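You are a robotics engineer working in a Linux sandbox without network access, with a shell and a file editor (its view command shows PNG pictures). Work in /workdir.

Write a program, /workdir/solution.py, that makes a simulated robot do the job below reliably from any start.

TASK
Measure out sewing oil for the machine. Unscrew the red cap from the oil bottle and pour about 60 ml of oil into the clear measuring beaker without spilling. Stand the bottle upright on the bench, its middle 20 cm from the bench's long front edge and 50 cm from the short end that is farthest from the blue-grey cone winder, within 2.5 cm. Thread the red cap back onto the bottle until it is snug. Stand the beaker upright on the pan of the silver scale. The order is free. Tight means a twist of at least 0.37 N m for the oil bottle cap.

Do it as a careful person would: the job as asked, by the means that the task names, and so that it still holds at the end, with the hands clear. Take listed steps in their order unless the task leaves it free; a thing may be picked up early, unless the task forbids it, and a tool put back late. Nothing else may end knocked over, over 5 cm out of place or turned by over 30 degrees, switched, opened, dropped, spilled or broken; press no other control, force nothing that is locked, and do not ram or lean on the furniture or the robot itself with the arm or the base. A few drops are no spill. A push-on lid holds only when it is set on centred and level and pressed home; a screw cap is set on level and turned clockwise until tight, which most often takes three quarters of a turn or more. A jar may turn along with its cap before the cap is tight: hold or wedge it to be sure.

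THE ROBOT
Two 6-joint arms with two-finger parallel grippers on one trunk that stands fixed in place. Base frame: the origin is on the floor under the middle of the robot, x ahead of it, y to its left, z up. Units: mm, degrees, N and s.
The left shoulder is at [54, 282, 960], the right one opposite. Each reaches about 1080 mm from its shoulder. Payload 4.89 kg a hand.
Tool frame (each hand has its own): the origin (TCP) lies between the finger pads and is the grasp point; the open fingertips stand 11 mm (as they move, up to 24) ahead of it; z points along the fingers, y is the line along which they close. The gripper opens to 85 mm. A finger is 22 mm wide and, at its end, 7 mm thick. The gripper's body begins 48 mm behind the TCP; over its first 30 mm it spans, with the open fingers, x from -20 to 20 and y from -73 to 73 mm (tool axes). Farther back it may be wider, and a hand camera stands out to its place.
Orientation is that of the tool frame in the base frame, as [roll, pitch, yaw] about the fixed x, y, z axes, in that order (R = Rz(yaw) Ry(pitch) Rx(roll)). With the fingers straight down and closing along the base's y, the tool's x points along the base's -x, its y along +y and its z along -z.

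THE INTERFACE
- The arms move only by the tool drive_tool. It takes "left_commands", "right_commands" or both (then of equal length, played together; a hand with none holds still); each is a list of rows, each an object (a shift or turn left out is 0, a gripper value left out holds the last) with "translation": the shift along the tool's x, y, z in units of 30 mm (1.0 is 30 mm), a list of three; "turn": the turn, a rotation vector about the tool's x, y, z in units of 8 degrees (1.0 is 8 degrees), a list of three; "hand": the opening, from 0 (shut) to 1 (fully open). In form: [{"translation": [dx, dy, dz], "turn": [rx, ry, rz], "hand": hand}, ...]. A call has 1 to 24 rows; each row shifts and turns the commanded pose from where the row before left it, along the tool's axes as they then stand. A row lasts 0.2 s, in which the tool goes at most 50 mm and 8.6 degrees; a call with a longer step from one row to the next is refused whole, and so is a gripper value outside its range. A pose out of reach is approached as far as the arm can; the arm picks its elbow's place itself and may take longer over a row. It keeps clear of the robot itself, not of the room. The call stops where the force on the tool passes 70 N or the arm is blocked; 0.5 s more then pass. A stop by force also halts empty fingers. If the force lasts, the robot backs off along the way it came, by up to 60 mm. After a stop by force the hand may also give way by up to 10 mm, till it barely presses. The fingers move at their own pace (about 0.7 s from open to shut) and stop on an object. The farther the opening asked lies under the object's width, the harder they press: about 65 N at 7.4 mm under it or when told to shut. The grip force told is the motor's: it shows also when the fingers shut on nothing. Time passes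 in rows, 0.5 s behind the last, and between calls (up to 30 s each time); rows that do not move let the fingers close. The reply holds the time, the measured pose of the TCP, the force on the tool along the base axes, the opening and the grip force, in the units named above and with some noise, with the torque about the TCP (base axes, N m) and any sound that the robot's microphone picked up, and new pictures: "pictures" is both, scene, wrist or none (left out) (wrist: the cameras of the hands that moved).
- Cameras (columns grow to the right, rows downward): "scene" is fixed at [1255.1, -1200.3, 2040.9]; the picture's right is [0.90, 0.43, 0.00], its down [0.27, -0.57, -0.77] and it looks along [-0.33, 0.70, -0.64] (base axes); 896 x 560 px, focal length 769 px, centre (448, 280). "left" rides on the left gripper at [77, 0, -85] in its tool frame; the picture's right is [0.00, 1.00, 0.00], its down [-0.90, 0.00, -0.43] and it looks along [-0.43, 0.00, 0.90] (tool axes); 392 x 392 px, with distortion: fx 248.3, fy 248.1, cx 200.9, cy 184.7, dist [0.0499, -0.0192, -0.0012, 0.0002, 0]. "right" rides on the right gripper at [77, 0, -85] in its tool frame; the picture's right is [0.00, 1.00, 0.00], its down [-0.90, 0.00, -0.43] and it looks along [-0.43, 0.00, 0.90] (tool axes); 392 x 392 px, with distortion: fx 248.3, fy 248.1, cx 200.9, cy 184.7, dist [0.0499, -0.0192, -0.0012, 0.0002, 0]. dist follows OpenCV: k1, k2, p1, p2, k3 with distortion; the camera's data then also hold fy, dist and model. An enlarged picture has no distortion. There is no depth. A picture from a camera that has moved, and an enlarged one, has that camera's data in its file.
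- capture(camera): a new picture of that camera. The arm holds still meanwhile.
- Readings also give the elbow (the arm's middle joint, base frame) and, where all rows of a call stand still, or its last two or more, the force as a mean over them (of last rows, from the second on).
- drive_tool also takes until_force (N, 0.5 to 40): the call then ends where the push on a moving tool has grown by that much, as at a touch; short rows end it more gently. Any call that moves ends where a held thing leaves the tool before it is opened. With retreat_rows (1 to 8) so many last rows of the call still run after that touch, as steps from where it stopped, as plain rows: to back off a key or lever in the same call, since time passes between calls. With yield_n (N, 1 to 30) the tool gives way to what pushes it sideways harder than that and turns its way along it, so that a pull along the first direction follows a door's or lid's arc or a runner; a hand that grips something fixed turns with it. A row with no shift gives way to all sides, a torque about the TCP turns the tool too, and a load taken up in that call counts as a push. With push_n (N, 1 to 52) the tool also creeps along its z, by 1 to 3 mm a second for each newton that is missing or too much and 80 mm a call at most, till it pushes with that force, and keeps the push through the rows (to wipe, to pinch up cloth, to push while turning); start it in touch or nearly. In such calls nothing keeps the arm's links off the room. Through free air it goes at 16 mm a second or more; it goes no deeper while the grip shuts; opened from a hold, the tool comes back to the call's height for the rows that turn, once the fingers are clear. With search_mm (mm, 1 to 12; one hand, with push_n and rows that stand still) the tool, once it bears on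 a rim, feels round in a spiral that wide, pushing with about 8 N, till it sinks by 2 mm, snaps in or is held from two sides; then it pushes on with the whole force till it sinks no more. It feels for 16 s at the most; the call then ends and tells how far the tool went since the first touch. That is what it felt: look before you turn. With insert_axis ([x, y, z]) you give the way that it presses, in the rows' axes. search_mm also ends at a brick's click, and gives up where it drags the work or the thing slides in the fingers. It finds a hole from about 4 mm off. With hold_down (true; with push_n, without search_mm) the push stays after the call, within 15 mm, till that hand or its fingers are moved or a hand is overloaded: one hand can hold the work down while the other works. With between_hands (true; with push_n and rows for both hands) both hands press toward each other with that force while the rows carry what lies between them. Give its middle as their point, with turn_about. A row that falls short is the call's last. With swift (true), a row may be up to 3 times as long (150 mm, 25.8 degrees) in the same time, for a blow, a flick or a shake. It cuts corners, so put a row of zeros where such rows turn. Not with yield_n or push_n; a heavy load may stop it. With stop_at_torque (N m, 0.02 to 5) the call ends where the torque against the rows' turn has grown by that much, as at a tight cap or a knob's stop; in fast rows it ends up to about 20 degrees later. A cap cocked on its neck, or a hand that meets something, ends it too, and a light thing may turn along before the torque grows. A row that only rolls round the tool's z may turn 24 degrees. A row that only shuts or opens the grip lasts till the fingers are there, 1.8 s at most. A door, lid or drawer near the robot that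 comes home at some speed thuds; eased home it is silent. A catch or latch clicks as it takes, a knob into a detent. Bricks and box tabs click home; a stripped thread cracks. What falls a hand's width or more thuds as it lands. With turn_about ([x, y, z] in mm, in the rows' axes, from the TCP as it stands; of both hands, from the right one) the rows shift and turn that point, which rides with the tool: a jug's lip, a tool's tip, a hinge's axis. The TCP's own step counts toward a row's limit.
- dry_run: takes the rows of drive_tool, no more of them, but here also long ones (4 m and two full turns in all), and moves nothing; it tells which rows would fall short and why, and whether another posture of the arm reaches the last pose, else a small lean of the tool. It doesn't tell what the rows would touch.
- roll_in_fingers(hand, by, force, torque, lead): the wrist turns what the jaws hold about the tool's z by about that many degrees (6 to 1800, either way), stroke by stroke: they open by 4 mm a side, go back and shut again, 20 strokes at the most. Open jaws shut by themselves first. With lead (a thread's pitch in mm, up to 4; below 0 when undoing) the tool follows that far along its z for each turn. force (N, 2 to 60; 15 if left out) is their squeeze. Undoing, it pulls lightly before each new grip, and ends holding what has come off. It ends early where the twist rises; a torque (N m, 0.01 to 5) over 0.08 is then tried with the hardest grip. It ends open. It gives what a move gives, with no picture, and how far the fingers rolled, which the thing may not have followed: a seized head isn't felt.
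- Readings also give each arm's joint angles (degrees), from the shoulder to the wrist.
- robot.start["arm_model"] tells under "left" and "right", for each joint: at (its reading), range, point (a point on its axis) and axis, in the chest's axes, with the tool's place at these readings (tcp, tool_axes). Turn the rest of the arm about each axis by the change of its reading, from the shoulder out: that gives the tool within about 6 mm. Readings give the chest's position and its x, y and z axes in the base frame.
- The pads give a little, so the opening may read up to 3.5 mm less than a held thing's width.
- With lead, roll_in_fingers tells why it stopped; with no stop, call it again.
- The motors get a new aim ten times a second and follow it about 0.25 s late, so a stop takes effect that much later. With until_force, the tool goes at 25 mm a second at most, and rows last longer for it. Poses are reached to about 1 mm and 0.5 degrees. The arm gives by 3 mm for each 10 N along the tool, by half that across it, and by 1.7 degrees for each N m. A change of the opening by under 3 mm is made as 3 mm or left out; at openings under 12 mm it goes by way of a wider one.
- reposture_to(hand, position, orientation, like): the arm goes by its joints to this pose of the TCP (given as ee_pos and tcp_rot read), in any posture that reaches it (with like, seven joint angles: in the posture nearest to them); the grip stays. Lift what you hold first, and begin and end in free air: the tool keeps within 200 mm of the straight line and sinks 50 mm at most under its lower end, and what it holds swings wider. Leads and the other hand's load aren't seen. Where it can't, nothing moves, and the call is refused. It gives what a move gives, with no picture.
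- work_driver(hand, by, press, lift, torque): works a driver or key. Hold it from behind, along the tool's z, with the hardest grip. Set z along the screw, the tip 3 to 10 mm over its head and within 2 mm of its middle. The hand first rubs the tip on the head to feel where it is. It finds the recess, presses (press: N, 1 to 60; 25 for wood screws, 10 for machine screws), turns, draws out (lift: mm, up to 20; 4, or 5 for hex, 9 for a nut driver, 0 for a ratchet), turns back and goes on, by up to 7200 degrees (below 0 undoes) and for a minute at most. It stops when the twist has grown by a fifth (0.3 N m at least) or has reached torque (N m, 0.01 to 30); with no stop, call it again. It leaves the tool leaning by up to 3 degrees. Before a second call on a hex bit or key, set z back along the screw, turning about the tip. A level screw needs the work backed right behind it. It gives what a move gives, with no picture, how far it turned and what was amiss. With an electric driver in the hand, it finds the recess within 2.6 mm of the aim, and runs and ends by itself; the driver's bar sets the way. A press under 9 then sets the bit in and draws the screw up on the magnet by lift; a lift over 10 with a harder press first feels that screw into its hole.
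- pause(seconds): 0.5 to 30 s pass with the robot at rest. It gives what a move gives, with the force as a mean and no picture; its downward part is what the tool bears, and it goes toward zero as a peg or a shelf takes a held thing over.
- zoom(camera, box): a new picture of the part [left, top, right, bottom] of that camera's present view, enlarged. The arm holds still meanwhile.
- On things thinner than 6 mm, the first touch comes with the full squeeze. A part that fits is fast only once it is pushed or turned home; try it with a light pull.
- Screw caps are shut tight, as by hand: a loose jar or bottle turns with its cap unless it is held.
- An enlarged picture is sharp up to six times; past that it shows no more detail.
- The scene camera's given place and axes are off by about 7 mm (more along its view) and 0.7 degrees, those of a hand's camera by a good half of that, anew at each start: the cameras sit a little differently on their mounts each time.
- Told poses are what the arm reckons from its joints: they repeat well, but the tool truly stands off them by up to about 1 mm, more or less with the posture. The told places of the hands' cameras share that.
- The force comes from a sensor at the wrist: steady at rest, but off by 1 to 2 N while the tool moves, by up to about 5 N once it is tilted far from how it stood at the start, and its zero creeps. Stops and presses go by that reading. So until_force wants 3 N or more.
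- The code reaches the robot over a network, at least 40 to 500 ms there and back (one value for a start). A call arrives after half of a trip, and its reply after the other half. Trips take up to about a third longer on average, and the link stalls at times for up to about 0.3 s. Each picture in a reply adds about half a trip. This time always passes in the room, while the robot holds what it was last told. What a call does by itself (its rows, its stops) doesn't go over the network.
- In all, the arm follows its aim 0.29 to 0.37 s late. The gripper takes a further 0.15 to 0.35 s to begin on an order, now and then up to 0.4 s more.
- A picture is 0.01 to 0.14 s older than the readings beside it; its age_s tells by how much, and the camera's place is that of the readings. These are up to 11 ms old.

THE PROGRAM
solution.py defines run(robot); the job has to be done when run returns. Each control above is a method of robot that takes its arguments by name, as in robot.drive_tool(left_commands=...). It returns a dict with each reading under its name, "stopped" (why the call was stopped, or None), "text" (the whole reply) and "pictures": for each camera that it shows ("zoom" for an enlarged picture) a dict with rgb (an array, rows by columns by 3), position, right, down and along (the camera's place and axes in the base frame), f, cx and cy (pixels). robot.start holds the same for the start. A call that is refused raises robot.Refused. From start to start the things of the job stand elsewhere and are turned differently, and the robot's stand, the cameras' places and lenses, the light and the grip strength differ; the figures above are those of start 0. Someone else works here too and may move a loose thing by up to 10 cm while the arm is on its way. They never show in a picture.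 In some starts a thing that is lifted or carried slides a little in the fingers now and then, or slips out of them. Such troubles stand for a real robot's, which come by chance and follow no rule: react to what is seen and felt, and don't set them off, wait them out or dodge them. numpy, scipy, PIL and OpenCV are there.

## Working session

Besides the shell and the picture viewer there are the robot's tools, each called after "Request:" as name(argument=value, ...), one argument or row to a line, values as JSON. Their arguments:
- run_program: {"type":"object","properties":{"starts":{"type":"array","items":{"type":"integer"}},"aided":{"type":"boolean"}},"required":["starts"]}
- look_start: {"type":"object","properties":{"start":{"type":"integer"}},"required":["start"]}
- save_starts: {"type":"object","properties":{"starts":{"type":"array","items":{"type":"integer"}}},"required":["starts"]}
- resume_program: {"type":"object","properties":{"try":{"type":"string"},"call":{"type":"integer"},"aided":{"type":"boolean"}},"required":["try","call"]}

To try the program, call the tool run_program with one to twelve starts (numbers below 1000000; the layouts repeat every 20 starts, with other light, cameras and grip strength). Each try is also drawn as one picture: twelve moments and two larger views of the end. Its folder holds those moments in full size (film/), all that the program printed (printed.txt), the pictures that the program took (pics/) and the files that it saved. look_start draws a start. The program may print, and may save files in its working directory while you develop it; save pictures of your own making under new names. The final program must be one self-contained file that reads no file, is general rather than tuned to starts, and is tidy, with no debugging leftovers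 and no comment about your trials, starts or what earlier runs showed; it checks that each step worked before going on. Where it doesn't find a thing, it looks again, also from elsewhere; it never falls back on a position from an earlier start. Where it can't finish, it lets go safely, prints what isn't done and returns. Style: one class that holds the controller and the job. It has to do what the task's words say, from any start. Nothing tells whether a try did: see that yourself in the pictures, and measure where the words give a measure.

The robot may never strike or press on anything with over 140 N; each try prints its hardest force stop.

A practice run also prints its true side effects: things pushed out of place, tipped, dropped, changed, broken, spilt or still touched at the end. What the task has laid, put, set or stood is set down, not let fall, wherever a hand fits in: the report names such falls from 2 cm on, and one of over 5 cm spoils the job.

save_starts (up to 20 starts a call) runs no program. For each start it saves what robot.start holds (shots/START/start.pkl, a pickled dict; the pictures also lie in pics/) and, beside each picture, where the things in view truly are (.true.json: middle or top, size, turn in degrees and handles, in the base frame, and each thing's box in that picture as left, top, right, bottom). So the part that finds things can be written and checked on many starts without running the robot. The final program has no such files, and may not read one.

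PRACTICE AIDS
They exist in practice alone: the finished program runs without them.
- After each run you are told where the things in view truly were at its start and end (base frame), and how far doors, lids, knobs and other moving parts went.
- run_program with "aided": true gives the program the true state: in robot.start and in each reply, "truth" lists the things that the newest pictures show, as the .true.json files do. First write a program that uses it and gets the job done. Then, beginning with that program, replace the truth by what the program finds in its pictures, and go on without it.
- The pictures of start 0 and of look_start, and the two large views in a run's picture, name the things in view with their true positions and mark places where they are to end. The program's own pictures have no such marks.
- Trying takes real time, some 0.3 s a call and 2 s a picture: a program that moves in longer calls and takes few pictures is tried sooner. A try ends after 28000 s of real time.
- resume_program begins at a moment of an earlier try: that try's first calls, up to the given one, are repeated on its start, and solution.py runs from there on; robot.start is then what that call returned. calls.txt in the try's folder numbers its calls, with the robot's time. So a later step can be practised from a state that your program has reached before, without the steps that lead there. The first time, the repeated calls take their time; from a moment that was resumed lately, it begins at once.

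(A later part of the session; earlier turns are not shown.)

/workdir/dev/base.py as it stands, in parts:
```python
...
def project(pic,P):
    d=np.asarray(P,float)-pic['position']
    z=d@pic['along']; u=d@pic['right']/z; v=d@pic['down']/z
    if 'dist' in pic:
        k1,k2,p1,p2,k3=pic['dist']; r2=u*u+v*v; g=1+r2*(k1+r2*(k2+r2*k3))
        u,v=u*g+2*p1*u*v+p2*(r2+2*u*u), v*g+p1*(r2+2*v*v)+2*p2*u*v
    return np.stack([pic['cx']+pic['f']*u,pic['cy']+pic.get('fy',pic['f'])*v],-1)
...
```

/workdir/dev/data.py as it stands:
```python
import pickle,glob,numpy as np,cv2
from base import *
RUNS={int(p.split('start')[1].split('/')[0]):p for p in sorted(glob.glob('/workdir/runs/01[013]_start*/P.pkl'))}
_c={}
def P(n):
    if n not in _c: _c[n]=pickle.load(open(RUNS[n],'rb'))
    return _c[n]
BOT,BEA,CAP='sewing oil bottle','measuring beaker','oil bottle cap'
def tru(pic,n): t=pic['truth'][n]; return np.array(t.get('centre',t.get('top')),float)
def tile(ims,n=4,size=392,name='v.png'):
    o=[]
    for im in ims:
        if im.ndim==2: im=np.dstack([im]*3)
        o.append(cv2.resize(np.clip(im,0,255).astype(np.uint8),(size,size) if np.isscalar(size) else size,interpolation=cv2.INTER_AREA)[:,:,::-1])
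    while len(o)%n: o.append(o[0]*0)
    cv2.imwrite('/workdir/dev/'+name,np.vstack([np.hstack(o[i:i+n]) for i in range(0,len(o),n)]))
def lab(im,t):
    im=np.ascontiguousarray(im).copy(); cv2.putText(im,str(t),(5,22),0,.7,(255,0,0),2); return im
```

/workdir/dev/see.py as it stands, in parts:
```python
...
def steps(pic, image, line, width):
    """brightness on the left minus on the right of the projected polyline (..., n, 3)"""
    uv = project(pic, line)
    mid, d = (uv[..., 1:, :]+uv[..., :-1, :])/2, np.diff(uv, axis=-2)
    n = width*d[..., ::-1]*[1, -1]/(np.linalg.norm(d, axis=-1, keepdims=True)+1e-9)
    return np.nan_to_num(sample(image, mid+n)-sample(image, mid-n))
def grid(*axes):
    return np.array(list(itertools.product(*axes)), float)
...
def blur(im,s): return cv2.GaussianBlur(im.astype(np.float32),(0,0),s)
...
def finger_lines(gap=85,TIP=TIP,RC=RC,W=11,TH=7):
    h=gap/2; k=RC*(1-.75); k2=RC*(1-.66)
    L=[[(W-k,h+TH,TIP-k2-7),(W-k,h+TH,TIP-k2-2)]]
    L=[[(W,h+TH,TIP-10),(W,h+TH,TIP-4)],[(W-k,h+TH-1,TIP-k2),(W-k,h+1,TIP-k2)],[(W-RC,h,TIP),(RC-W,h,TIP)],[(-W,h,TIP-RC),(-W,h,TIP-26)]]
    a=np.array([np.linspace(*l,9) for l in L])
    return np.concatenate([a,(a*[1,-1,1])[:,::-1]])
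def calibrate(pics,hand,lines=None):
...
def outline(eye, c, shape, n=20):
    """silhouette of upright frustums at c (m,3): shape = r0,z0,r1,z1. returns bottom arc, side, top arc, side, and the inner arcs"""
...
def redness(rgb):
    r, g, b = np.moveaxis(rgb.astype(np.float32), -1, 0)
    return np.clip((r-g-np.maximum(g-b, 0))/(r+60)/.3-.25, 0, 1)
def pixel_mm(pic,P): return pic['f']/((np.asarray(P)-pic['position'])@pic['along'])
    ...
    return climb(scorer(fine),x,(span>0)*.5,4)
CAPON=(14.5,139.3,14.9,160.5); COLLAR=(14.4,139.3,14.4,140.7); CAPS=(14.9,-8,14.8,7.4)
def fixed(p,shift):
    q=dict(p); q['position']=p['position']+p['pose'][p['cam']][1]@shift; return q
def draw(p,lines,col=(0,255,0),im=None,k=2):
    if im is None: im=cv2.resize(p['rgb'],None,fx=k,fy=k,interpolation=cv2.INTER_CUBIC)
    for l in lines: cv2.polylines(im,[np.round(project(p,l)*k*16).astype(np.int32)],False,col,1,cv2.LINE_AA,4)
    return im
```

View /workdir/dev/v.png

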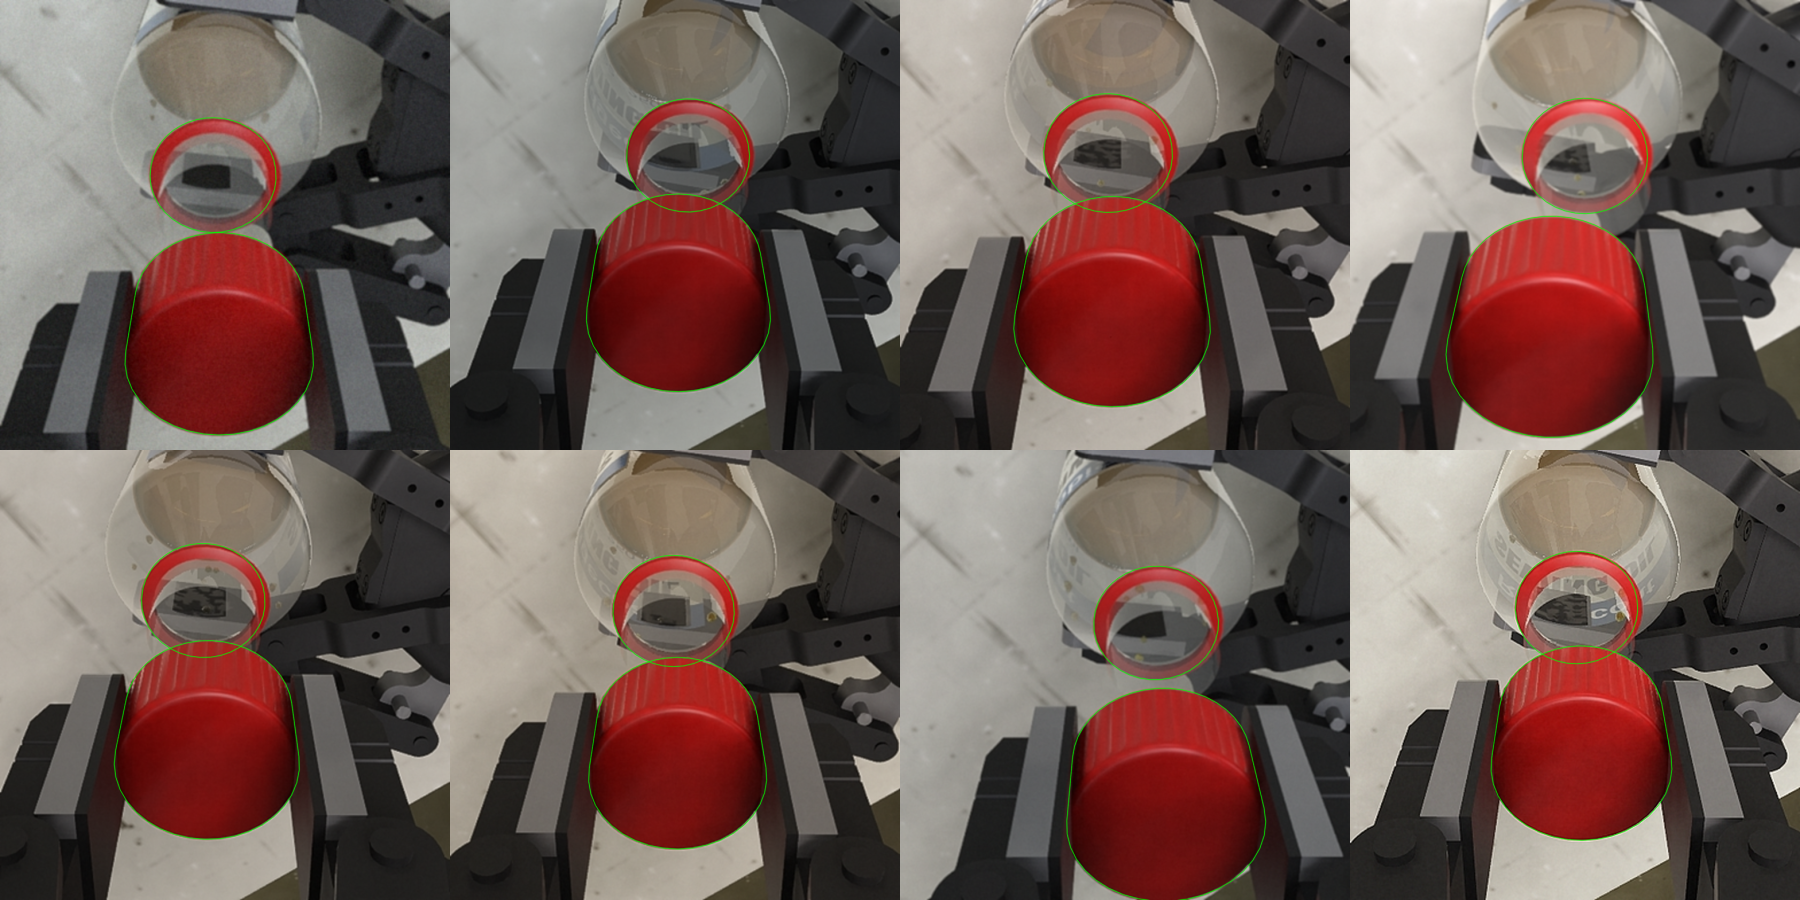

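```bash
cd /workdir/dev && cat >> data.py <<'E'
_P=P
def START(n): return pickle.load(open(f'/workdir/shots/{n}/start.pkl','rb'))
def axes(p): return np.column_stack([p['right'],p['down'],p['along']])
def P(n):
    if n not in _c:
        D=_P(n); st=START(n); m={}
        for h in('left','right'):
            R=Rot.from_euler('xyz',st[h+'_tcp_rot'],degrees=True).as_matrix(); p=st['pictures'][h]
            m[h]=((np.array(p['position'])-st[h+'_ee_pos'])@R,R.T@axes(p))
        for p in D.values():
            if p['cam'] in m:
                t,A=m[p['cam']]; R=axes(p)@A.T; p['pose0']=dict(p['pose']); p['pose'][p['cam']]=(p['position']-R@t,R)
        _c[('m',n)]=m
    return _c[n]
E
python -c "
from data import *; import data
np.set_printoptions(precision=3)
for n in (1,2,3,8):
    P(n); m=data._c[('m',n)]; print(n,m['left'][0],m['right'][0],m['left'][1].ravel(),START(n)['pictures']['left']['dist'],START(n)['pictures']['left']['f'])
"
sed -i 's/COLLAR=(14.4,139.3,14.4,140.7)/COLLAR=(14.7,139.3,14.7,140.7)/' see.py; python e7.py
```

```text
1 [ 76.    0.2 -83.1] [ 76.7  -0.3 -84.2] [ 0.    -0.902 -0.431  1.     0.    -0.    -0.    -0.431  0.902] [ 0.05  -0.019 -0.001  0.     0.   ] 248.3
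2 [ 76.5  -0.9 -82.7] [ 77.101  -0.277 -84.   ] [-0.001 -0.902 -0.43   1.    -0.001 -0.001  0.    -0.43   0.902] [ 0.05  -0.019 -0.001  0.     0.   ] 248.3
3 [ 76.4  -0.3 -82.8] [ 76.655  -0.232 -84.134] [-0.    -0.903 -0.429  1.    -0.    -0.001  0.001 -0.429  0.903] [ 0.05  -0.019 -0.001  0.     0.   ] 248.3
8 [ 75.957   0.767 -82.833] [ 76.408   0.166 -83.867] [-0.    -0.902 -0.431  1.     0.    -0.001  0.001 -0.431  0.902] [ 0.05  -0.019 -0.001  0.     0.   ] 248.3
1 [ 1.2 -0. ] 0.50 | [ 1.2 -0.6] 0.60 | mean [-0.   0.6] | b170 [ 1.7  0.5 -5.8] 0.76 | b70 [ 0.8 -0.1 -1.4] 0.72 | bheld [ 0.6  1.2  1.2] 0.63 | n_home [ 0.   0.6  2.6] 0.67
2 [ 0.4  0.9] 0.52 | [ 0.2  2.3] 0.59 | mean [ 0.3 -0.6] | b170 [-0.4 -2.4 -2.1] 0.64 | b70 [-0.3 -2.4 -0.3] 0.69 | bheld [ 0.  -2.   1.4] 0.59 | n_home [-0.5 -2.   0.8] 0.57
3 [-0.1 -1.6] 0.56 | [ 0.2  1. ] 0.53 | mean [-0.1 -1.2] | b170 [ 0.1  0.8 -7. ] 0.71 | b70 [ 0.1  0.3 -1.5] 0.73 | bheld [ 0.3 -0.3  0. ] 0.64 | n_home [-0.4 -0.   2.4] 0.64 | 
      collar [ 0.5  0.2 -0. ] 0.44 cap [-0.4  1.   1.3] 0.50 cap-tcp [-1.3  0.  20.5]
4 [ 0.5 -0.5] 0.56 | [-1.6 -1.2] 0.54 | mean [-1.2  0.3] | b170 [ 1.8  0.1 -5. ] 0.76 | b70 [ 1.1 -0.6 -2.6] 0.75 | bheld [ 0.9 -0.7 -0.4] 0.64 | n_home [ 0.5 -1.   1.9] 0.65
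5 [ 1.2 -0.2] 0.53 | [ 1.3 -1.3] 0.61 | mean [-0.1  0.8] | b170 [ 0.9 -1.2 -3.8] 0.75 | b70 [ 0.7 -0.9  0.2] 0.71 | bheld [ 0.9 -0.4  1.2] 0.62 | n_home [ 1.  -0.3  2.6] 0.57 | 
      collar [-1.1 -0.4  0. ] 0.46 cap [-1.5 -1.3  1.4] 0.50 cap-tcp [-0.6  0.2 19.2]
6 [-0.6 -0.3] 0.59 | [-2.2  0.1] 0.56 | mean [-0.8 -0.5] | b170 [ 1.8 -0.7 -3.3] 0.63 | b70 [ 1.3 -0.7 -1.8] 0.66 | bheld [ 1.6 -1.1  0.4] 0.61 | n_home [ 1.3 -1.   1.4] 0.59
7 [-0.  -0.1] 0.52 | [-0.5 -2. ] 0.55 | mean [-0.5  0.8] | b170 [ 0.7  1.6 -3. ] 0.72 | b70 [ 0.6  0.9 -1.4] 0.71 | bheld [ 0.6  0.   0.7] 0.60 | n_home [ 0.   0.6  3.3] 0.61
8 [-0.4 -0.1] 0.54 | [ 1.9 -0.4] 0.49 | mean [ 1.1  0.2] | b170 [ 4.   1.1 -5.8] 0.71 | b70 [ 2.3  1.5 -2.4] 0.72 | bheld [ 1.5  0.8 -0.2] 0.61 | n_home [ 1.1  1.4  2.3] 0.58 | 
      collar [ 0.5 -1.5 -0. ] 0.41 cap [ 1.2 -1.4  0.8] 0.49 cap-tcp [-0.1  0.  19.2]
9 [-0.7 -0.1] 0.51 | [-0.5 -1.5] 0.52 | mean [-0.   0.5] | b170 [ 2.  -0.7 -2.6] 0.75 | b70 [ 1.2 -0.6  0.5] 0.73 | bheld [ 0.8 -0.7 -0.2] 0.61 | n_home [ 0.1 -0.7 -0.6] 0.52 | 
      collar [-3.   1.2 -0. ] 0.45 cap [-2.6 -0.8  1.3] 0.52 cap-tcp [ 0.7 -0.1  9.7]
10 [-0.9  0.9] 0.57 | [-0.6  1.1] 0.57 | mean [ 0.4 -0.3] | b170 [ 1.   0.2 -6.9] 0.72 | b70 [-0.2  0.3 -2.6] 0.71 | bheld [-0.1  1.2 -0.8] 0.59 | n_home [-0.8  0.3  2.2] 0.63 | 
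      collar [-1.  2.  0.] 0.43 cap [-0.8  1.9  0.5] 0.49 cap-tcp [-1.1  0.1 19.5]
11 [ 0.5  0.1] 0.56 | [ 0.2  0.7] 0.63 | mean [-0.1 -0.2] | b170 [ 2.  -1.5 -5.2] 0.75 | b70 [ 1.2 -0.6 -1.9] 0.71 | bheld [ 1.3  0.   0.7] 0.61 | n_home [ 1.   0.   2.1] 0.62 | 
      collar [-0.1  1.1  0. ] 0.48 cap [ 0.3  0.3  1.2] 0.50 cap-tcp [-1.4  0.3 20.5]
12 [-1.3  0.2] 0.52 | [-2.1  0.6] 0.56 | mean [-0.4 -0.5] | b170 [ 0.8 -0.4 -8.7] 0.72 | b70 [ 0.1 -0.4 -3.4] 0.70 | bheld [ 0.3 -1.1 -0.2] 0.61 | n_home [ 0.4 -1.2 -0.7] 0.61 | 
      collar [-2.3  2.9  0. ] 0.50 cap [-1.2  2.6  1.4] 0.52 cap-tcp [-0.2  0.2 12.5]
13 [-0.7  0.5] 0.62 | [ 1.   2.2] 0.64 | mean [ 1.1 -0.9] | b170 [-1.2  2.  -5.6] 0.74 | b70 [-0.6  1.2 -1.4] 0.71 | bheld [-0.2  0.8  0. ] 0.60 | n_home [-0.4  1.5  0.9] 0.60 | 
      collar [ 1.2  1.5 -0. ] 0.49 cap [ 0.6  0.9  1.7] 0.55 cap-tcp [-0.6  0.1 19. ]
[-0.1  0.   0. ]
```

```bash
cd /workdir/dev && python -c "
from data import *
np.set_printoptions(precision=2,sign=' ')
for n in (12,5):
  for k,p in P(n).items():
    if p['cam'] in('left','right') and k in 'sv_l cal_l wind c_a c_b c_off c_on v sv_r k170 k0 kover b_hi b0 bheld n_0 n_91 n_home'.split():
        t,R=p['pose0'][p['cam']]; d=p['position']-t-R@[77,0,-85]
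        print(n,k.ljust(7),p['cam'][0],'world',d,'tool',d@R,'rot',np.degrees(Rot.from_matrix(R.T@p['pose'][p['cam']][1]).as_rotvec()))
"
```

```text
12 sv_l    l world [-0.3 -0.6 -2.2] tool [ 0.3 -0.6  2.2] rot [ 0.    0.01 -0.02]
12 sv_r    r world [-0.2 -0.4 -0.8] tool [ 0.2  -0.39  0.8 ] rot [-0.19  0.01  0.08]
12 cal_l   l world [-0.2  -1.25 -2.4 ] tool [ 0.2  -1.24  2.4 ] rot [-0.09  0.01 -0.  ]
12 wind    l world [-0.29 -0.81 -1.98] tool [ 1.44 -0.3   1.58] rot [-0.08 -0.1   0.02]
12 k170    r world [-0.14  0.01 -0.81] tool [ 0.51  0.05  0.64] rot [ 0.02 -0.    0.07]
12 k0      r world [ 0.09 -0.56 -1.58] tool [ 0.89 -0.56  1.32] rot [-0.   -0.09  0.05]
12 kover   r world [-0.17  0.08 -1.03] tool [ 0.65  0.12  0.81] rot [ 0.19 -0.05  0.16]
12 b_hi    r world [ 0.02  0.22 -0.59] tool [-0.59 -0.19  0.12] rot [ 0.09 -0.06  0.13]
12 b0      r world [-0.05 -0.14 -0.75] tool [-0.75  0.1  -0.12] rot [ 0.16 -0.03  0.1 ]
12 bheld   r world [ 0.18 -0.03 -0.8 ] tool [-0.8   0.11  0.14] rot [ 0.07 -0.09  0.13]
12 c_a     l world [-0.17 -0.7  -2.33] tool [-0.07 -0.73  2.33] rot [-0.01  0.01 -0.03]
12 c_b     l world [-0.43 -0.82 -2.13] tool [-0.48  0.79  2.14] rot [ 0.14 -0.1  -0.1 ]
12 c_off   l world [-0.49 -0.47 -2.47] tool [-0.22  0.63  2.47] rot [ 0.08 -0.11 -0.04]
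12 v       l world [-0.19 -0.85 -2.25] tool [ 1.04 -0.55  2.11] rot [ 0.03  0.04 -0.11]
12 n_0     r world [ 0.17  0.16 -0.49] tool [-0.49 -0.07  0.23] rot [ 0.08 -0.07  0.12]
12 n_91    r world [ 0.17 -0.45 -0.79] tool [-0.47 -0.8  -0.04] rot [ 0.06 -0.01  0.1 ]
12 n_home  r world [-0.37  0.29 -0.69] tool [-0.69 -0.46 -0.08] rot [ 0.03 -0.    0.12]
12 c_on    l world [-0.32 -0.59 -2.37] tool [ 0.16  0.65  2.37] rot [ 0.03 -0.1  -0.02]
5 sv_l    l world [ 0.2  1.6 -2.3] tool [-0.2  1.6  2.3] rot [ 0.02 -0.01 -0.02]
5 sv_r    r world [ 0.45 -0.43 -0.86] tool [-0.45 -0.43  0.87] rot [-0.21  0.1  -0.02]
5 cal_l   l world [-0.15  0.9  -2.63] tool [ 0.14  0.91  2.63] rot [-0.18 -0.11 -0.  ]
5 wind    l world [ 0.21  1.05 -2.32] tool [-0.1   0.51  2.5 ] rot [-0.02 -0.1   0.1 ]
5 k170    r world [ 0.2   0.12 -1.12] tool [ 0.36  0.02  1.09] rot [ 0.03 -0.04  0.07]
5 k0      r world [ 0.16  0.26 -1.19] tool [ 0.37  0.17  1.16] rot [-0.03 -0.01  0.09]
5 kover   r world [ 0.4   0.82 -0.92] tool [-0.05  0.69  1.1 ] rot [ 0.01  0.04  0.07]
5 b_hi    r world [ 0.62  1.04 -0.5 ] tool [-0.5  -0.53  1.09] rot [ 0.03  0.17  0.18]
5 b0      r world [ 0.2   0.44 -0.7 ] tool [-0.7  -0.26  0.41] rot [ 0.15  0.19  0.19]
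5 bheld   r world [ 0.32  0.46 -1.  ] tool [-1.   -0.21  0.52] rot [ 0.04  0.17  0.17]
5 c_a     l world [-0.24  1.08 -2.  ] tool [ 0.59  0.93  2.  ] rot [-0.01  0.03 -0.04]
5 c_b     l world [-0.08  0.93 -2.37] tool [ 0.06 -0.93  2.37] rot [ 0.09  0.05  0.05]
5 c_off   l world [-0.04  0.97 -2.4 ] tool [-0.4  -0.88  2.4 ] rot [ 0.11  0.08 -0.04]
5 v       l world [ 0.26  0.26 -2.95] tool [ 2.1   0.35  2.08] rot [ 0.04 -0.01 -0.03]
5 n_0     r world [ 0.57  0.76 -0.9 ] tool [-0.9  -0.44  0.84] rot [ 0.05  0.18  0.08]
5 n_91    r world [ 0.47  0.55 -0.84] tool [ 0.31 -0.84  0.66] rot [-0.05  0.18  0.15]
5 n_home  r world [ 0.57  0.91 -0.7 ] tool [-0.7  -0.29  1.03] rot [ 0.14  0.23  0.08]
5 c_on    l world [-0.04  1.21 -1.93] tool [-0.75 -0.94  1.93] rot [ 0.13  0.09 -0.05]
```

```bash
cd /workdir/dev && python - <<'E'
s=open('data.py').read()
s=s.replace("t,A=m[p['cam']]; R=axes(p)@A.T; p['pose0']=dict(p['pose']); p['pose'][p['cam']]=(p['position']-R@t,R)","t,R=p['pose'][p['cam']]; p['position']=t+R@[77,0,-85]")
open('data.py','w').write(s)
s=open('see.py').read()
s=s.replace("return np.clip((r-g-np.maximum(g-b, 0))/(r+60)/.3-.25, 0, 1)","return np.clip((r-g-np.maximum(g-b, 0))/140, 0, 1)").replace("COLLAR=(14.7,139.3,14.7,140.7)","COLLAR=(14.45,139.3,14.45,140.7)")
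open('see.py','w').write(s)
E
python e7.py
```

```text
1 [ 0.2 -0.6] 0.25 | [-0.4 -0.3] 0.30 | mean [-0.4 -0.2] | b170 [ 0.9 -0.6 -1.7] 0.49 | b70 [ 0.6 -0.3  1.1] 0.48 | bheld [ 0.4  0.5  2.3] 0.47 | n_home [ 0.8  0.   2.7] 0.47
2 [ 0.5  0.2] 0.34 | [-0.3  0.5] 0.38 | mean [-0.3 -0.1] | b170 [ 0.7 -2.9 -0.1] 0.42 | b70 [-0.  -3.3  1.7] 0.43 | bheld [ 0.6 -2.9  2.8] 0.40 | n_home [ 0.5 -2.6  1.1] 0.41
3 [ 0.1 -1.7] 0.33 | [-0.8  0. ] 0.38 | mean [-0.7 -0.8] | b170 [-0.7  0.2 -1. ] 0.44 | b70 [ 0.1 -0.5  1.8] 0.47 | bheld [ 0.4 -1.   1.2] 0.43 | n_home [ 0.7 -0.5  2.8] 0.43 | 
      collar [-0.6  0.2  0. ] 0.31 cap [-1.8  0.5  1.5] 0.25 cap-tcp [-1.7  0.2 20.5]
4 [ 0.3 -0.6] 0.33 | [-0.7  0.3] 0.35 | mean [-0.5 -0.4] | b170 [ 1.6  0.6 -1.1] 0.54 | b70 [ 1.3  0.1 -0.1] 0.55 | bheld [ 1.1  0.   0.6] 0.51 | n_home [ 1.3 -0.1  1.1] 0.45
5 [ 0.7 -0.2] 0.28 | [ 1.2  0.5] 0.34 | mean [ 0.2 -0.1] | b170 [ 0.4 -0.7 -0.4] 0.49 | b70 [ 1.3 -0.4  2. ] 0.46 | bheld [ 1.7  0.4  2.1] 0.38 | n_home [ 1.8  0.4  1.9] 0.40 | 
      collar [-0.4  1.5  0. ] 0.32 cap [-1.2  0.4  1.9] 0.22 cap-tcp [-0.5 -0.2 19.6]
6 [-0.6  0.3] 0.35 | [-0.2  0.3] 0.35 | mean [ 0.2 -0.2] | b170 [ 1.6 -0.8  1.1] 0.44 | b70 [ 2.  -0.4  1.5] 0.42 | bheld [ 2.3 -0.6  1.9] 0.44 | n_home [ 2.3 -0.4  1.9] 0.39
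7 [-0.5  0.1] 0.33 | [ 0.4 -0.4] 0.35 | mean [ 0.4  0.2] | b170 [ 1.1  2.1 -0.1] 0.49 | b70 [ 1.2  1.6  0.8] 0.52 | bheld [ 2.4 -3.  24.1] 0.34 | n_home [ 0.9  0.9  3.2] 0.45
8 [-1.1 -0.6] 0.30 | [ 0.1  0.8] 0.36 | mean [ 0.6 -0.9] | b170 [ 3.4  1.1 -1.3] 0.45 | b70 [ 2.5  1.3 -0.1] 0.48 | bheld [ 1.9  0.8  0.8] 0.41 | n_home [ 1.8  1.2  2.1] 0.41 | 
      collar [-0.5  0.2  0. ] 0.31 cap [-0.4  0.3  1.3] 0.27 cap-tcp [-0.3 -0.1 19.8]
9 [-1.  -0.4] 0.31 | [ 1.6 -1.4] 0.37 | mean [ 1.1  0.5] | b170 [ 2.7 -0.4 -0.5] 0.48 | b70 [ 2.2 -0.4  2. ] 0.46 | bheld [ 1.4 -0.3  1.1] 0.42 | n_home [ 1.7 -0.2 -1.3] 0.40 | 
      collar [-1.   0.9  0. ] 0.35 cap [-1.  -1.8  1.5] 0.29 cap-tcp [ 0.7 -0.5 10.1]
10 [-0.6  0.8] 0.37 | [ 0.7 -0.2] 0.37 | mean [ 0.7  0.4] | b170 [ 1.2 -0.3 -1.4] 0.47 | b70 [ 0.9 -0.2  0.2] 0.47 | bheld [ 1.1  0.3  1. ] 0.38 | n_home [ 0.8 -0.   2.3] 0.43 | 
      collar [-0.6  0.2 -0. ] 0.32 cap [-0.9  0.1  1. ] 0.24 cap-tcp [-1.5 -0.1 19.7]
11 [ 0.2 -0.3] 0.34 | [ 0.4  0. ] 0.36 | mean [ 0.  -0.1] | b170 [ 1.7 -1.7 -1.9] 0.53 | b70 [ 1.5 -1.4  0.7] 0.49 | bheld [ 1.5 -0.4  1.4] 0.42 | n_home [ 1.6 -0.4  2. ] 0.45 | 
      collar [-0.9  0.9  0. ] 0.37 cap [-1.3 -0.2  2.2] 0.26 cap-tcp [-1.6 -0.  21.2]
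12 [-0.8  0. ] 0.31 | [-1.  -1.1] 0.33 | mean [-0.1  0.4] | b170 [-0.  -0.5 -1. ] 0.51 | b70 [ 1.  -0.3  0.6] 0.52 | bheld [ 0.9 -0.8  1.6] 0.49 | n_home [ 1.4 -0.4 -0.2] 0.45 | 
      collar [-2.   1.5  0. ] 0.35 cap [-1.3  0.9  1.6] 0.25 cap-tcp [-0.7 -0.1 12.6]
13 [-0.4  0.3] 0.42 | [ 0.5  0.1] 0.45 | mean [ 0.5  0. ] | b170 [-1.2  1.1 -0.2] 0.48 | b70 [-0.2  0.7  1.6] 0.49 | bheld [ 0.7 -0.3  1.6] 0.44 | n_home [ 0.6  0.6  1.4] 0.41 | 
      collar [-0.  -0.2  0. ] 0.35 cap [-1.  -0.5  1.8] 0.31 cap-tcp [-0.9  0.1 19.5]
[-0.1 -0.1 -0. ]
```

```bash
cd /workdir/dev && sed -i 's/CAPS=(14.9,-8,14.8,7.4)/CAPS=(14.7,-7.9,14.6,7.2)/' see.py && cat >> data.py <<'E'
def cal(n):
    import see
    if ('c',n) not in _c:
        D=P(n); L=see.finger_lines(W=10.7)
        _c[('c',n)]=dict(left=see.calibrate([D['cal_l'],D['sv_l']],'left',L)[0],right=see.calibrate([D[k] for k in('k170','k70','b_hi','b170','bfree','kdone') if k in D],'right',L)[0])
    return _c[('c',n)]
def pic(n,k):
    import see
    p=P(n)[k]; return p if p['cam']=='scene' else see.fixed(p,cal(n)[p['cam']])
E
cat > e8.py <<'E'
from data import *; from see import *
np.set_printoptions(precision=0,sign=' ',linewidth=220)
BK=(29,0,34,85)
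ims=[]
for k in('kz_r','kz170','vk'):
  for n in sorted(RUNS):
    p=pic(n,k); K=tru(p,BEA)-[0,0,42.5]
    lg=np.log(p['rgb'].astype(np.float32)+10); Y=lg.mean(2); G=lg[...,1]-(lg[...,0]+lg[...,2])/2; Rb=lg[...,0]-lg[...,2]
    w=max(1.5,2*pixel_mm(p,K)); o=outline(p['position'],K[None],BK)
    print(k,n,*[1000*np.median(steps(p,blur(f,w*.5),o,w)[0],1) for f in(Y,G,Rb)])
    if n in(2,4,6,9): ims.append(draw(p,o[0]))
tile(ims,4,450)
E
python e8.py
```

```text
kz_r 1 [-134.  -88.  -74.   27.   10.   50.] [ 5.  7.  7.  8. -3.  1.] [-19.  -0.  -7. -57.  -8.   9.]
kz_r 2 [  59.  -73. -130.   46.   32.   -8.] [ 1.  7.  8. -2. -8. -4.] [ -9.  -3.   5. -19. -23.  -8.]
kz_r 3 [ -4. -28. -45.  18.  17.  13.] [ 3.  2.  4.  1. -3. -2.] [-3. -0.  3. -5. -7. -7.]
kz_r 4 [ 42.  80. -14.  17.  25.  18.] [ 2.  2.  3.  4. -6. -3.] [ -5. -17.  -3.  -3.  -9.   1.]
kz_r 5 [ -89.  -65.  -36. -129.   16.   74.] [ 4.  6.  4.  5. -2. -2.] [ 3.  3.  6. -4. -7. -9.]
kz_r 6 [ 38. -64. -89.  -5. 312.  -7.] [  3.   6.   7.   3. -12.  -7.] [ -3.   2.  19.  -9. -66. -16.]
kz_r 7 [-17. -16.   0. -33.   1. -14.] [ 0.  3.  0.  1.  1.  1.] [ 1. -5.  0.  1. -1. -2.]
kz_r 8 [-94. -22. -92.  14.  43.  11.] [ 5.  3.  4.  5. -3. -1.] [ -7.   7.   7.  -2. -10.   1.]
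kz_r 9 [  59.  -63. -115.   63.   46.   22.] [ 5.  7. 11.  1. -5. -4.] [ -5.  -3.   4.  -7. -12.  -4.]
kz_r 10 [157. 176.  72. -82. 139.  20.] [ -4.  -6. -12.   7. -10.  -2.] [-37. -28. -43.   3. -20.   1.]
kz_r 11 [-124. -107.  -11.   -8.  -15.   23.] [ 6.  4.  6.  6.  1. -1.] [-7.  5.  5.  0. -3. 11.]
kz_r 12 [  68.  -74. -110.  -11.   67.   -8.] [ 2.  2.  7.  6. -8. -4.] [ -4.  -3.   7.  -2. -20. -19.]
kz_r 13 [-33. -62.  -9. -33. -35.  23.] [ 2.  7.  3.  6.  1.  1.] [ 7. 11.  5.  8. -4. -6.]
kz170 1 [-160. -188. -117. -136.   43.   47.] [ 8. 10.  9. 10. -2. -1.] [-13.  -1.  -7.   2.  -6.   8.]
kz170 2 [-123.  -95. -118.  -56.   31.   64.] [12.  7.  7.  8. -5. -1.] [  6.   3.   2.   3. -12.  -4.]
kz170 3 [ -92.  -32.  -68. -119.   16.   49.] [ 5.  4.  3.  4. -2. -1.] [-13.  -1. -11.  -7.  -9.   9.]
kz170 4 [ -88. -125. -134. -128.   10.   86.] [ 9. 12. 10. 10. -7. -5.] [ -8.  16.   6.   6. -14.   5.]
kz170 5 [-133. -120.  -62.  -81.   53.  117.] [ 5.  8.  5.  3. -6. -4.] [ -1.  -0.   8.  -9. -13.  -6.]
kz170 6 [-76. -97. -94. -86.  21. 101.] [ 4.  7.  6.  7. -5. -6.] [  2.  13.  13.   8. -13.  -9.]
kz170 7 [ -78.  -22.  -91. -130.    6.   48.] [ 4.  2.  5.  6. -2. -2.] [-6.  1. -1. -0. -4.  4.]
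kz170 8 [-142. -138.  -91.  -50.   16.   -4.] [ 7.  5.  6.  5. -4.  1.] [ -4.   9.   6.   2. -12.   3.]
kz170 9 [-116. -148. -121.  -73.   30.   83.] [ 8.  8. 11.  8. -6. -5.] [ -5. -10.   6.   3. -13.   5.]
kz170 10 [ -16. -283. -106.  -99.   20.   59.] [ 4. 22.  9. 12. -6.  1.] [-20.  29.   4.   9. -11.   9.]
kz170 11 [-86. -95. -93. -36.  30.  34.] [ 7.  7.  4.  4. -1. -1.] [-6.  3.  4.  3. -7.  3.]
kz170 12 [ -77.  -99. -110. -107.   15.   51.] [ 4.  8.  6.  4. -7. -0.] [-14.  -5.  -9. -10. -12.   8.]
kz170 13 [-74. -65. -93. -58.  28.  63.] [ 2.  6.  8.  5. -2. -1.] [-0. 10. 18. 10. -9.  5.]
vk 1 [-57.  43.  33. -57. 132. -14.] [11.  4.  3.  7. -4. -1.] [ -0. -13.  -8.  -1. -11.   0.]
vk 2 [ -75.   36.   89. -216.  123.  -45.] [ 9.  1. -1. 12. -3. -2.] [  1.  -2. -29.   4.  -5.   9.]
vk 3 [-76. -57.  96. -98. 100. -71.] [ 9.  5.  1.  6. -1. -1.] [ -1. -12. -17.   2.  -4.   4.]
vk 4 [ -81.   28.   22. -105.  115.   11.] [ 8.  2.  4.  7. -1. -3.] [  2. -15. -12.  -1.  -6.  -1.]
vk 5 [ -49.   63.  102. -187.  100.  -20.] [11. -1. -2. 10. -1.  1.] [ -2.  -7. -21.   2.  -5.   8.]
vk 6 [ -45.   12.  -96. -117.   70.   96.] [ 4.  5.  7.  9. -2. -8.] [  5. -12.   7.   7.  -7. -16.]
vk 7 [ -85.  -90.  112. -115.  110.  -45.] [10.  8.  0.  5. -2. -1.] [  2.  -8. -26.  -4.  -7.   3.]
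vk 8 [-61.  -7. -27.  -8.  87.  73.] [ 4.  2.  5.  4.  1. -9.] [  0. -14.  -3.  -2.  -3. -17.]
vk 9 [-51. -82.  53. -25. 131. -48.] [12.  7.  2.  8. -3.  0.] [ -1.  -9. -15.   1.  -8.   3.]
vk 10 [ -65.   92.   10. -125.  125.   21.] [10. -1.  4. 14. -3. -3.] [ -0. -15. -13.   9.  -8.  -1.]
vk 11 [ -75.   -9.    9. -104.  125.  -26.] [10.  5.  5.  9. -4. -3.] [  8. -12. -15.   9.  -8.   0.]
vk 12 [-27. -72. -64. -24.  -5.  73.] [ 3.  8.  4.  1. -0. -6.] [-3. -8.  4. -1. -6. -6.]
vk 13 [-76.  99.  18. -95.  99.  41.] [ 7.  2.  3. 10.  0. -5.] [  9. -19. -13.  11. -12.  -9.]
```

View /workdir/dev/v.png

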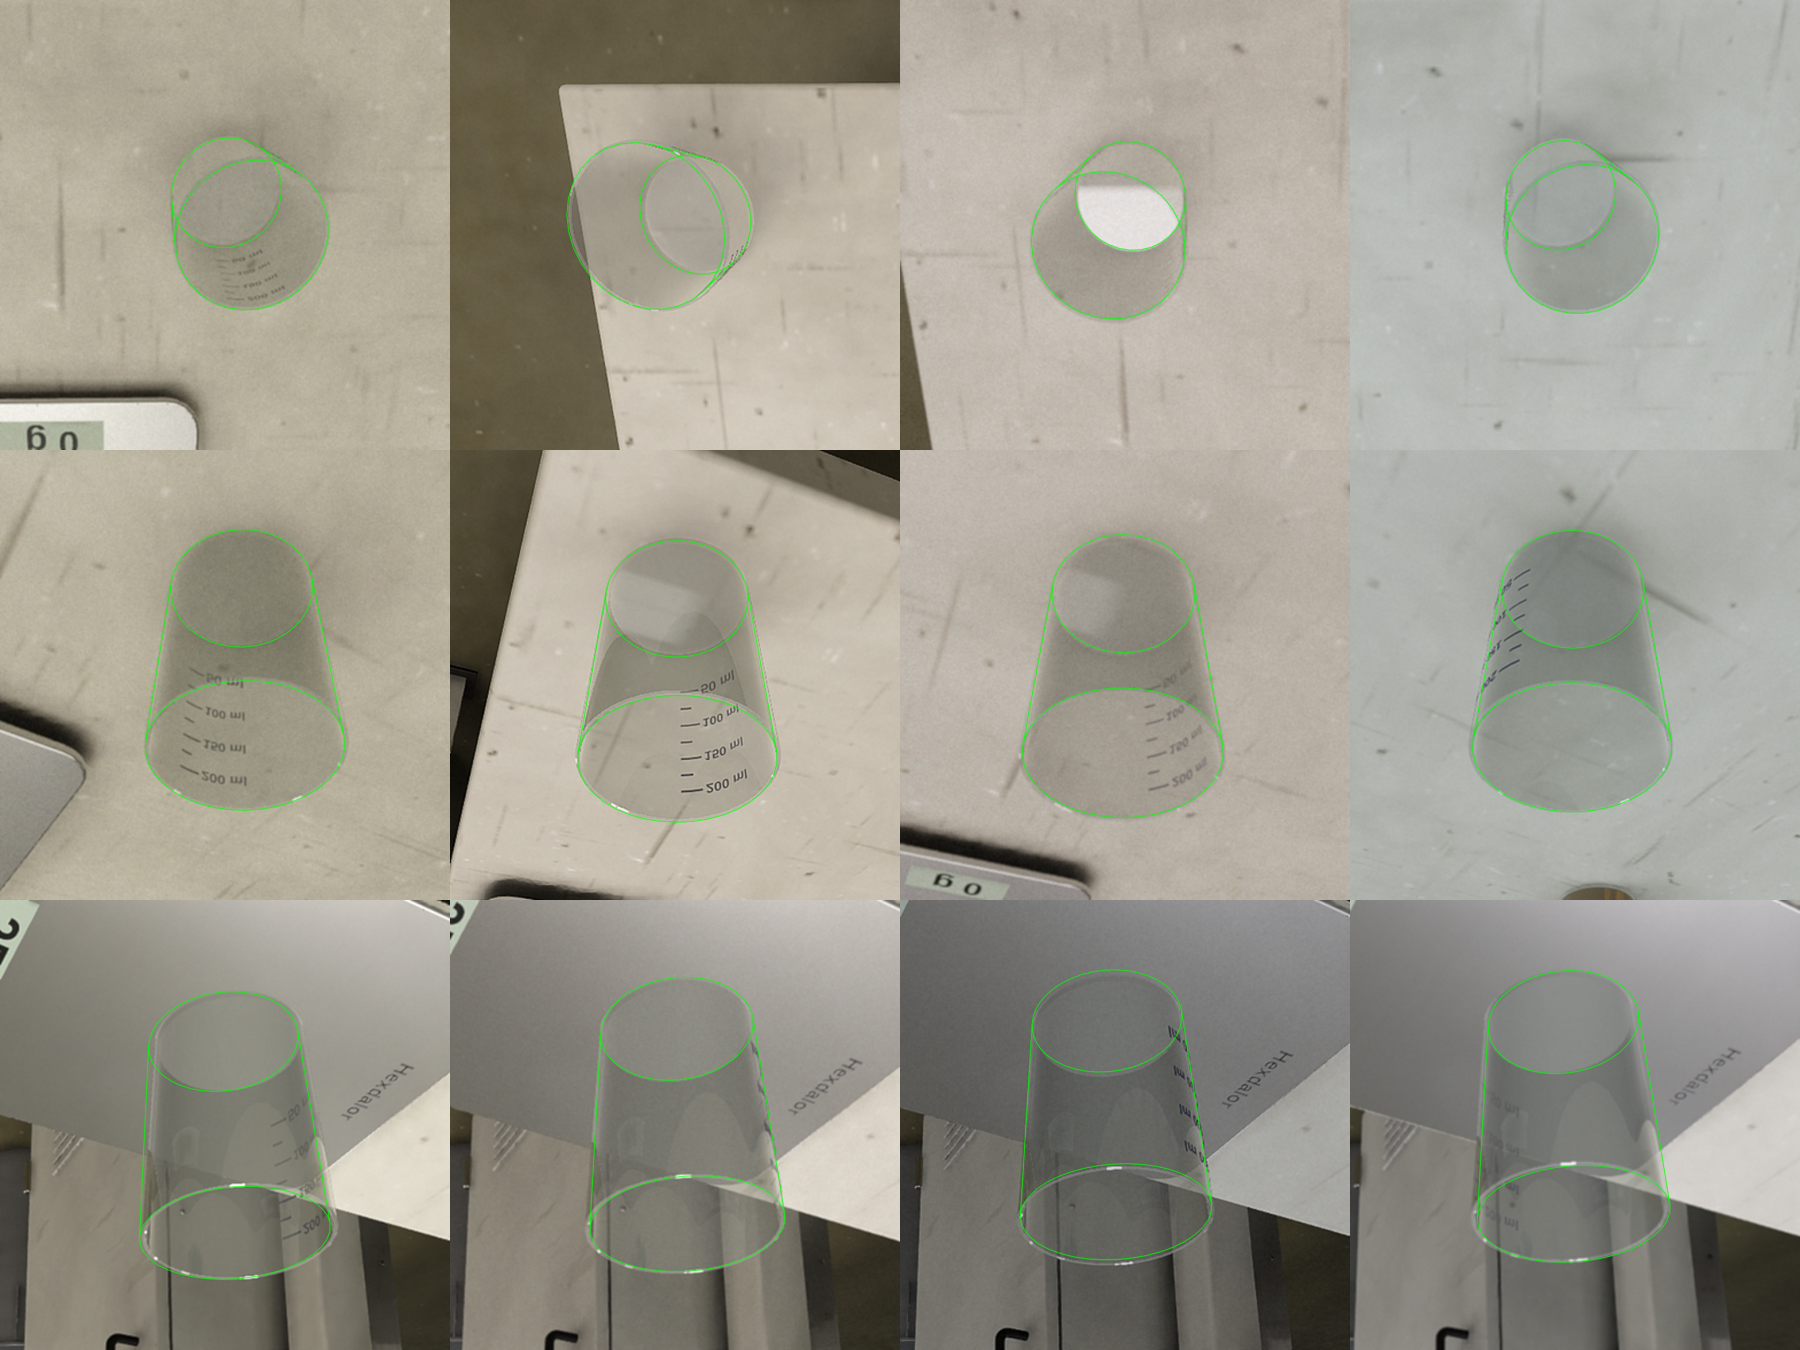

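```bash
cd /workdir/dev && cat >> see.py <<'E'
BK=(29,0,34,85)
def edge_field(rgb, s, k=2.0):
    g = blur(np.log(rgb.mean(2)+20), s)
    gy, gx = np.gradient(g)
    e = blur(gx*gx+gy*gy, s)
    return blur(np.dstack([gx*gx-gy*gy, 2*gx*gy]), s)/(e+k*np.percentile(e, 30)+1e-7)[..., None]
def along(pic, field, lines):
    uv = project(pic, lines)
    mid, d = (uv[..., 1:, :]+uv[..., :-1, :])/2, np.diff(uv, axis=-2)
    mid, d = mid.reshape(len(uv), -1, 2), d.reshape(len(uv), -1, 2)
    f = cv2.remap(field, (mid-.5).astype(np.float32), None, cv2.INTER_LINEAR)
    du, dv = d[..., 0], d[..., 1]; n = np.hypot(du, dv)+1e-9
    return ((f[..., 0]*(dv*dv-du*du)-2*f[..., 1]*du*dv)/n).sum(1)/n.sum(1)
def beaker_map(pics, g, mm, n=12, k=2.0):
    s=0
    for p in pics:
        f=edge_field(p['rgb'],max(.8,mm*pixel_mm(p,g.mean(0))),k)
        s=s+np.concatenate([along(p,f,outline(p['position'],g[i:i+5000],BK,n)) for i in range(0,len(g),5000)])
    return s
E
cat > e9.py <<'E'
from data import *; from see import *
import time,sys
np.set_printoptions(precision=1,sign=' ',linewidth=220)
kk=float(sys.argv[1])
for n in sorted(RUNS):
    o=[]; t=time.time()
    for ks,span,st in((('sv_r',),0,3),(('sv_l',),0,3),(('sv_r','sv_l'),0,3),(('k170',),130,3),(('k70',),130,3),(('k0',),60,2),(('kz170',),30,2),(('kdone',),60,2),(('v',),60,2),(('vk',),30,2)):
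        ps=[pic(n,k) for k in ks]; K=tru(ps[0],BEA)-[0,0,42.5]; B=tru(ps[0],BOT); T=tru(P(n)['sv_r'],'work bench top')
        if span: g=K+grid(np.arange(-span,span,st)+.7,np.arange(-span,span,st)+.7,[0])
        else: g=grid(np.arange(T[0]-210,T[0]+250,st),np.arange(T[1]-730,T[1]-100,st),[800])
        g=g[np.hypot(*(g-B).T[:2])>60]
        s=beaker_map(ps,g,1.0,12,kk); d=np.hypot(*(g-K).T[:2]); near=d<10
        i=np.flatnonzero(near)[s[near].argmax()]
        o.append(f'{s[i]:.2f}/{s[d>15].max():.2f} {d[i]:3.1f}')
    print(f'{n:2d}',' | '.join(o),round(time.time()-t))
E
echo "sv_r sv_l both k170 k70 k0 kz170 kdone v vk"; python e9.py 2
```

```text
sv_r sv_l both k170 k70 k0 kz170 kdone v vk
 1 0.49/0.42 7.6 | 0.67/0.47 3.2 | 1.11/0.69 3.2 | 0.79/0.35 0.4 | 0.70/0.42 0.4 | 0.62/0.34 1.0 | 0.80/0.34 1.5 | 0.72/0.46 1.5 | 0.59/0.25 1.8 | 0.71/0.16 1.8 1
 2 0.53/0.40 2.0 | 0.62/0.47 4.0 | 1.06/0.54 1.0 | 0.65/0.26 0.4 | 0.68/0.29 0.4 | 0.57/0.37 1.5 | 0.76/0.34 1.0 | 0.62/0.26 1.5 | 0.66/0.21 1.0 | 0.82/0.16 1.0 1
 3 0.61/0.42 6.1 | 0.61/0.44 2.0 | 1.17/0.81 2.0 | 0.61/0.38 0.4 | 0.64/0.35 0.4 | 0.54/0.37 1.0 | 0.70/0.43 1.5 | 0.71/0.27 1.5 | 0.51/0.22 1.8 | 0.74/0.17 1.8 1
 4 0.65/0.42 1.4 | 0.00/0.45 9.4 | 0.65/0.80 1.4 | 0.67/0.38 0.4 | 0.72/0.46 0.4 | 0.48/0.27 1.0 | 0.81/0.35 1.8 | 0.75/0.25 1.8 | 0.62/0.24 3.5 | 0.76/0.18 3.5 1
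 5 0.80/0.53 3.2 | 0.11/0.41 3.2 | 0.90/0.74 3.2 | 0.71/0.35 0.4 | 0.71/0.39 0.4 | 0.57/0.25 1.5 | 0.77/0.31 1.0 | 0.74/0.32 1.5 | 0.67/0.28 1.0 | 0.79/0.27 1.0 1
 6 0.65/0.46 3.0 | 0.00/0.43 9.5 | 0.65/0.73 3.0 | 0.56/0.23 2.7 | 0.67/0.26 0.4 | 0.52/0.30 2.8 | 0.77/0.33 1.0 | 0.66/0.30 1.0 | 0.58/0.28 3.4 | 0.70/0.22 3.4 1
 7 0.50/0.49 7.2 | 0.73/0.54 3.2 | 0.92/0.76 2.0 | 0.64/0.30 4.3 | 0.70/0.33 0.4 | 0.57/0.30 2.8 | 0.76/0.35 1.5 | 0.68/0.24 1.5 | 0.63/0.26 1.8 | 0.74/0.13 1.8 1
 8 0.71/0.45 3.6 | 0.74/0.42 3.6 | 1.45/0.75 3.6 | 0.76/0.24 3.3 | 0.67/0.23 3.3 | 0.62/0.38 3.0 | 0.83/0.28 3.4 | 0.75/0.28 3.5 | 0.67/0.31 5.3 | 0.78/0.25 5.3 1
 9 0.64/0.42 3.2 | 0.54/0.49 5.0 | 1.06/0.64 2.0 | 0.70/0.28 0.4 | 0.71/0.40 0.4 | 0.57/0.33 3.0 | 0.78/0.32 1.5 | 0.72/0.27 1.8 | 0.63/0.24 3.5 | 0.78/0.14 1.8 1
10 0.61/0.41 1.0 | 0.00/0.43 9.8 | 0.61/0.73 1.0 | 0.53/0.42 4.7 | 0.61/0.36 0.4 | 0.46/0.27 1.0 | 0.67/0.47 3.5 | 0.68/0.25 1.8 | 0.60/0.21 1.5 | 0.73/0.13 1.0 1
11 0.55/0.45 2.0 | 0.30/0.53 2.0 | 0.85/0.83 2.0 | 0.69/0.22 2.7 | 0.69/0.26 0.4 | 0.55/0.29 1.5 | 0.77/0.28 3.0 | 0.71/0.26 1.5 | 0.68/0.25 1.8 | 0.80/0.17 1.8 1
12 0.61/0.43 2.0 | 0.00/0.40 9.2 | 0.61/0.49 2.0 | 0.58/0.22 0.4 | 0.67/0.43 0.4 | 0.50/0.32 1.5 | 0.70/0.28 1.5 | 0.66/0.25 3.5 | 0.66/0.40 7.3 | 0.78/0.35 7.3 1
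13 0.70/0.45 5.4 | 0.35/0.43 2.2 | 0.98/0.68 5.4 | 0.60/0.36 3.3 | 0.57/0.30 0.4 | 0.46/0.30 1.8 | 0.74/0.33 1.5 | 0.66/0.28 1.5 | 0.64/0.29 1.5 | 0.76/0.27 1.5 1
```

```bash
cd /workdir/dev && cat >> see.py <<'E'
def flat(pic, origin, across, down, size):
    w, h = size
    g = origin+(np.arange(w)-w/2+.5)[None, :, None]*across+(np.arange(h)-h/2+.5)[:, None, None]*down
    return cv2.remap(pic['rgb'], (project(pic, g)-.5).astype(np.float32), None, cv2.INTER_LINEAR)
E
cat > e10.py <<'E'
from data import *; from see import *
ims=[]
for n in (2,5,9):
    p=pic(n,'sc_r'); S=tru(p,'bench scale pan')
    im=flat(p,S+[-18,0,0],np.array([0,-.5,0]),np.array([-.5,0,0]),(560,560))
    for i in range(0,560,40): cv2.line(im,(i,0),(i,560),(255,0,0),1); cv2.line(im,(0,i),(560,i),(255,0,0),1)
    ims.append(im)
tile(ims,3,560,'a.png')
ims=[]
for n in sorted(RUNS):
    for k in 'vd d73 d76 d79 d82 d85 d88 d91 dend'.split():
        p=pic(n,k); S=tru(p,'bench scale pan')
        ims.append(flat(p,S+[-104,15,0],np.array([0,-.35,0]),np.array([-.35,0,0]),(186,100)))
tile(ims,9,(186,100),'b.png')
a=cv2.imread('a.png'); b=cv2.imread('b.png'); cv2.imwrite('v.png',np.vstack([a[:,:b.shape[1]],b]))
E
python e10.py
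```

```text
(no output)
```

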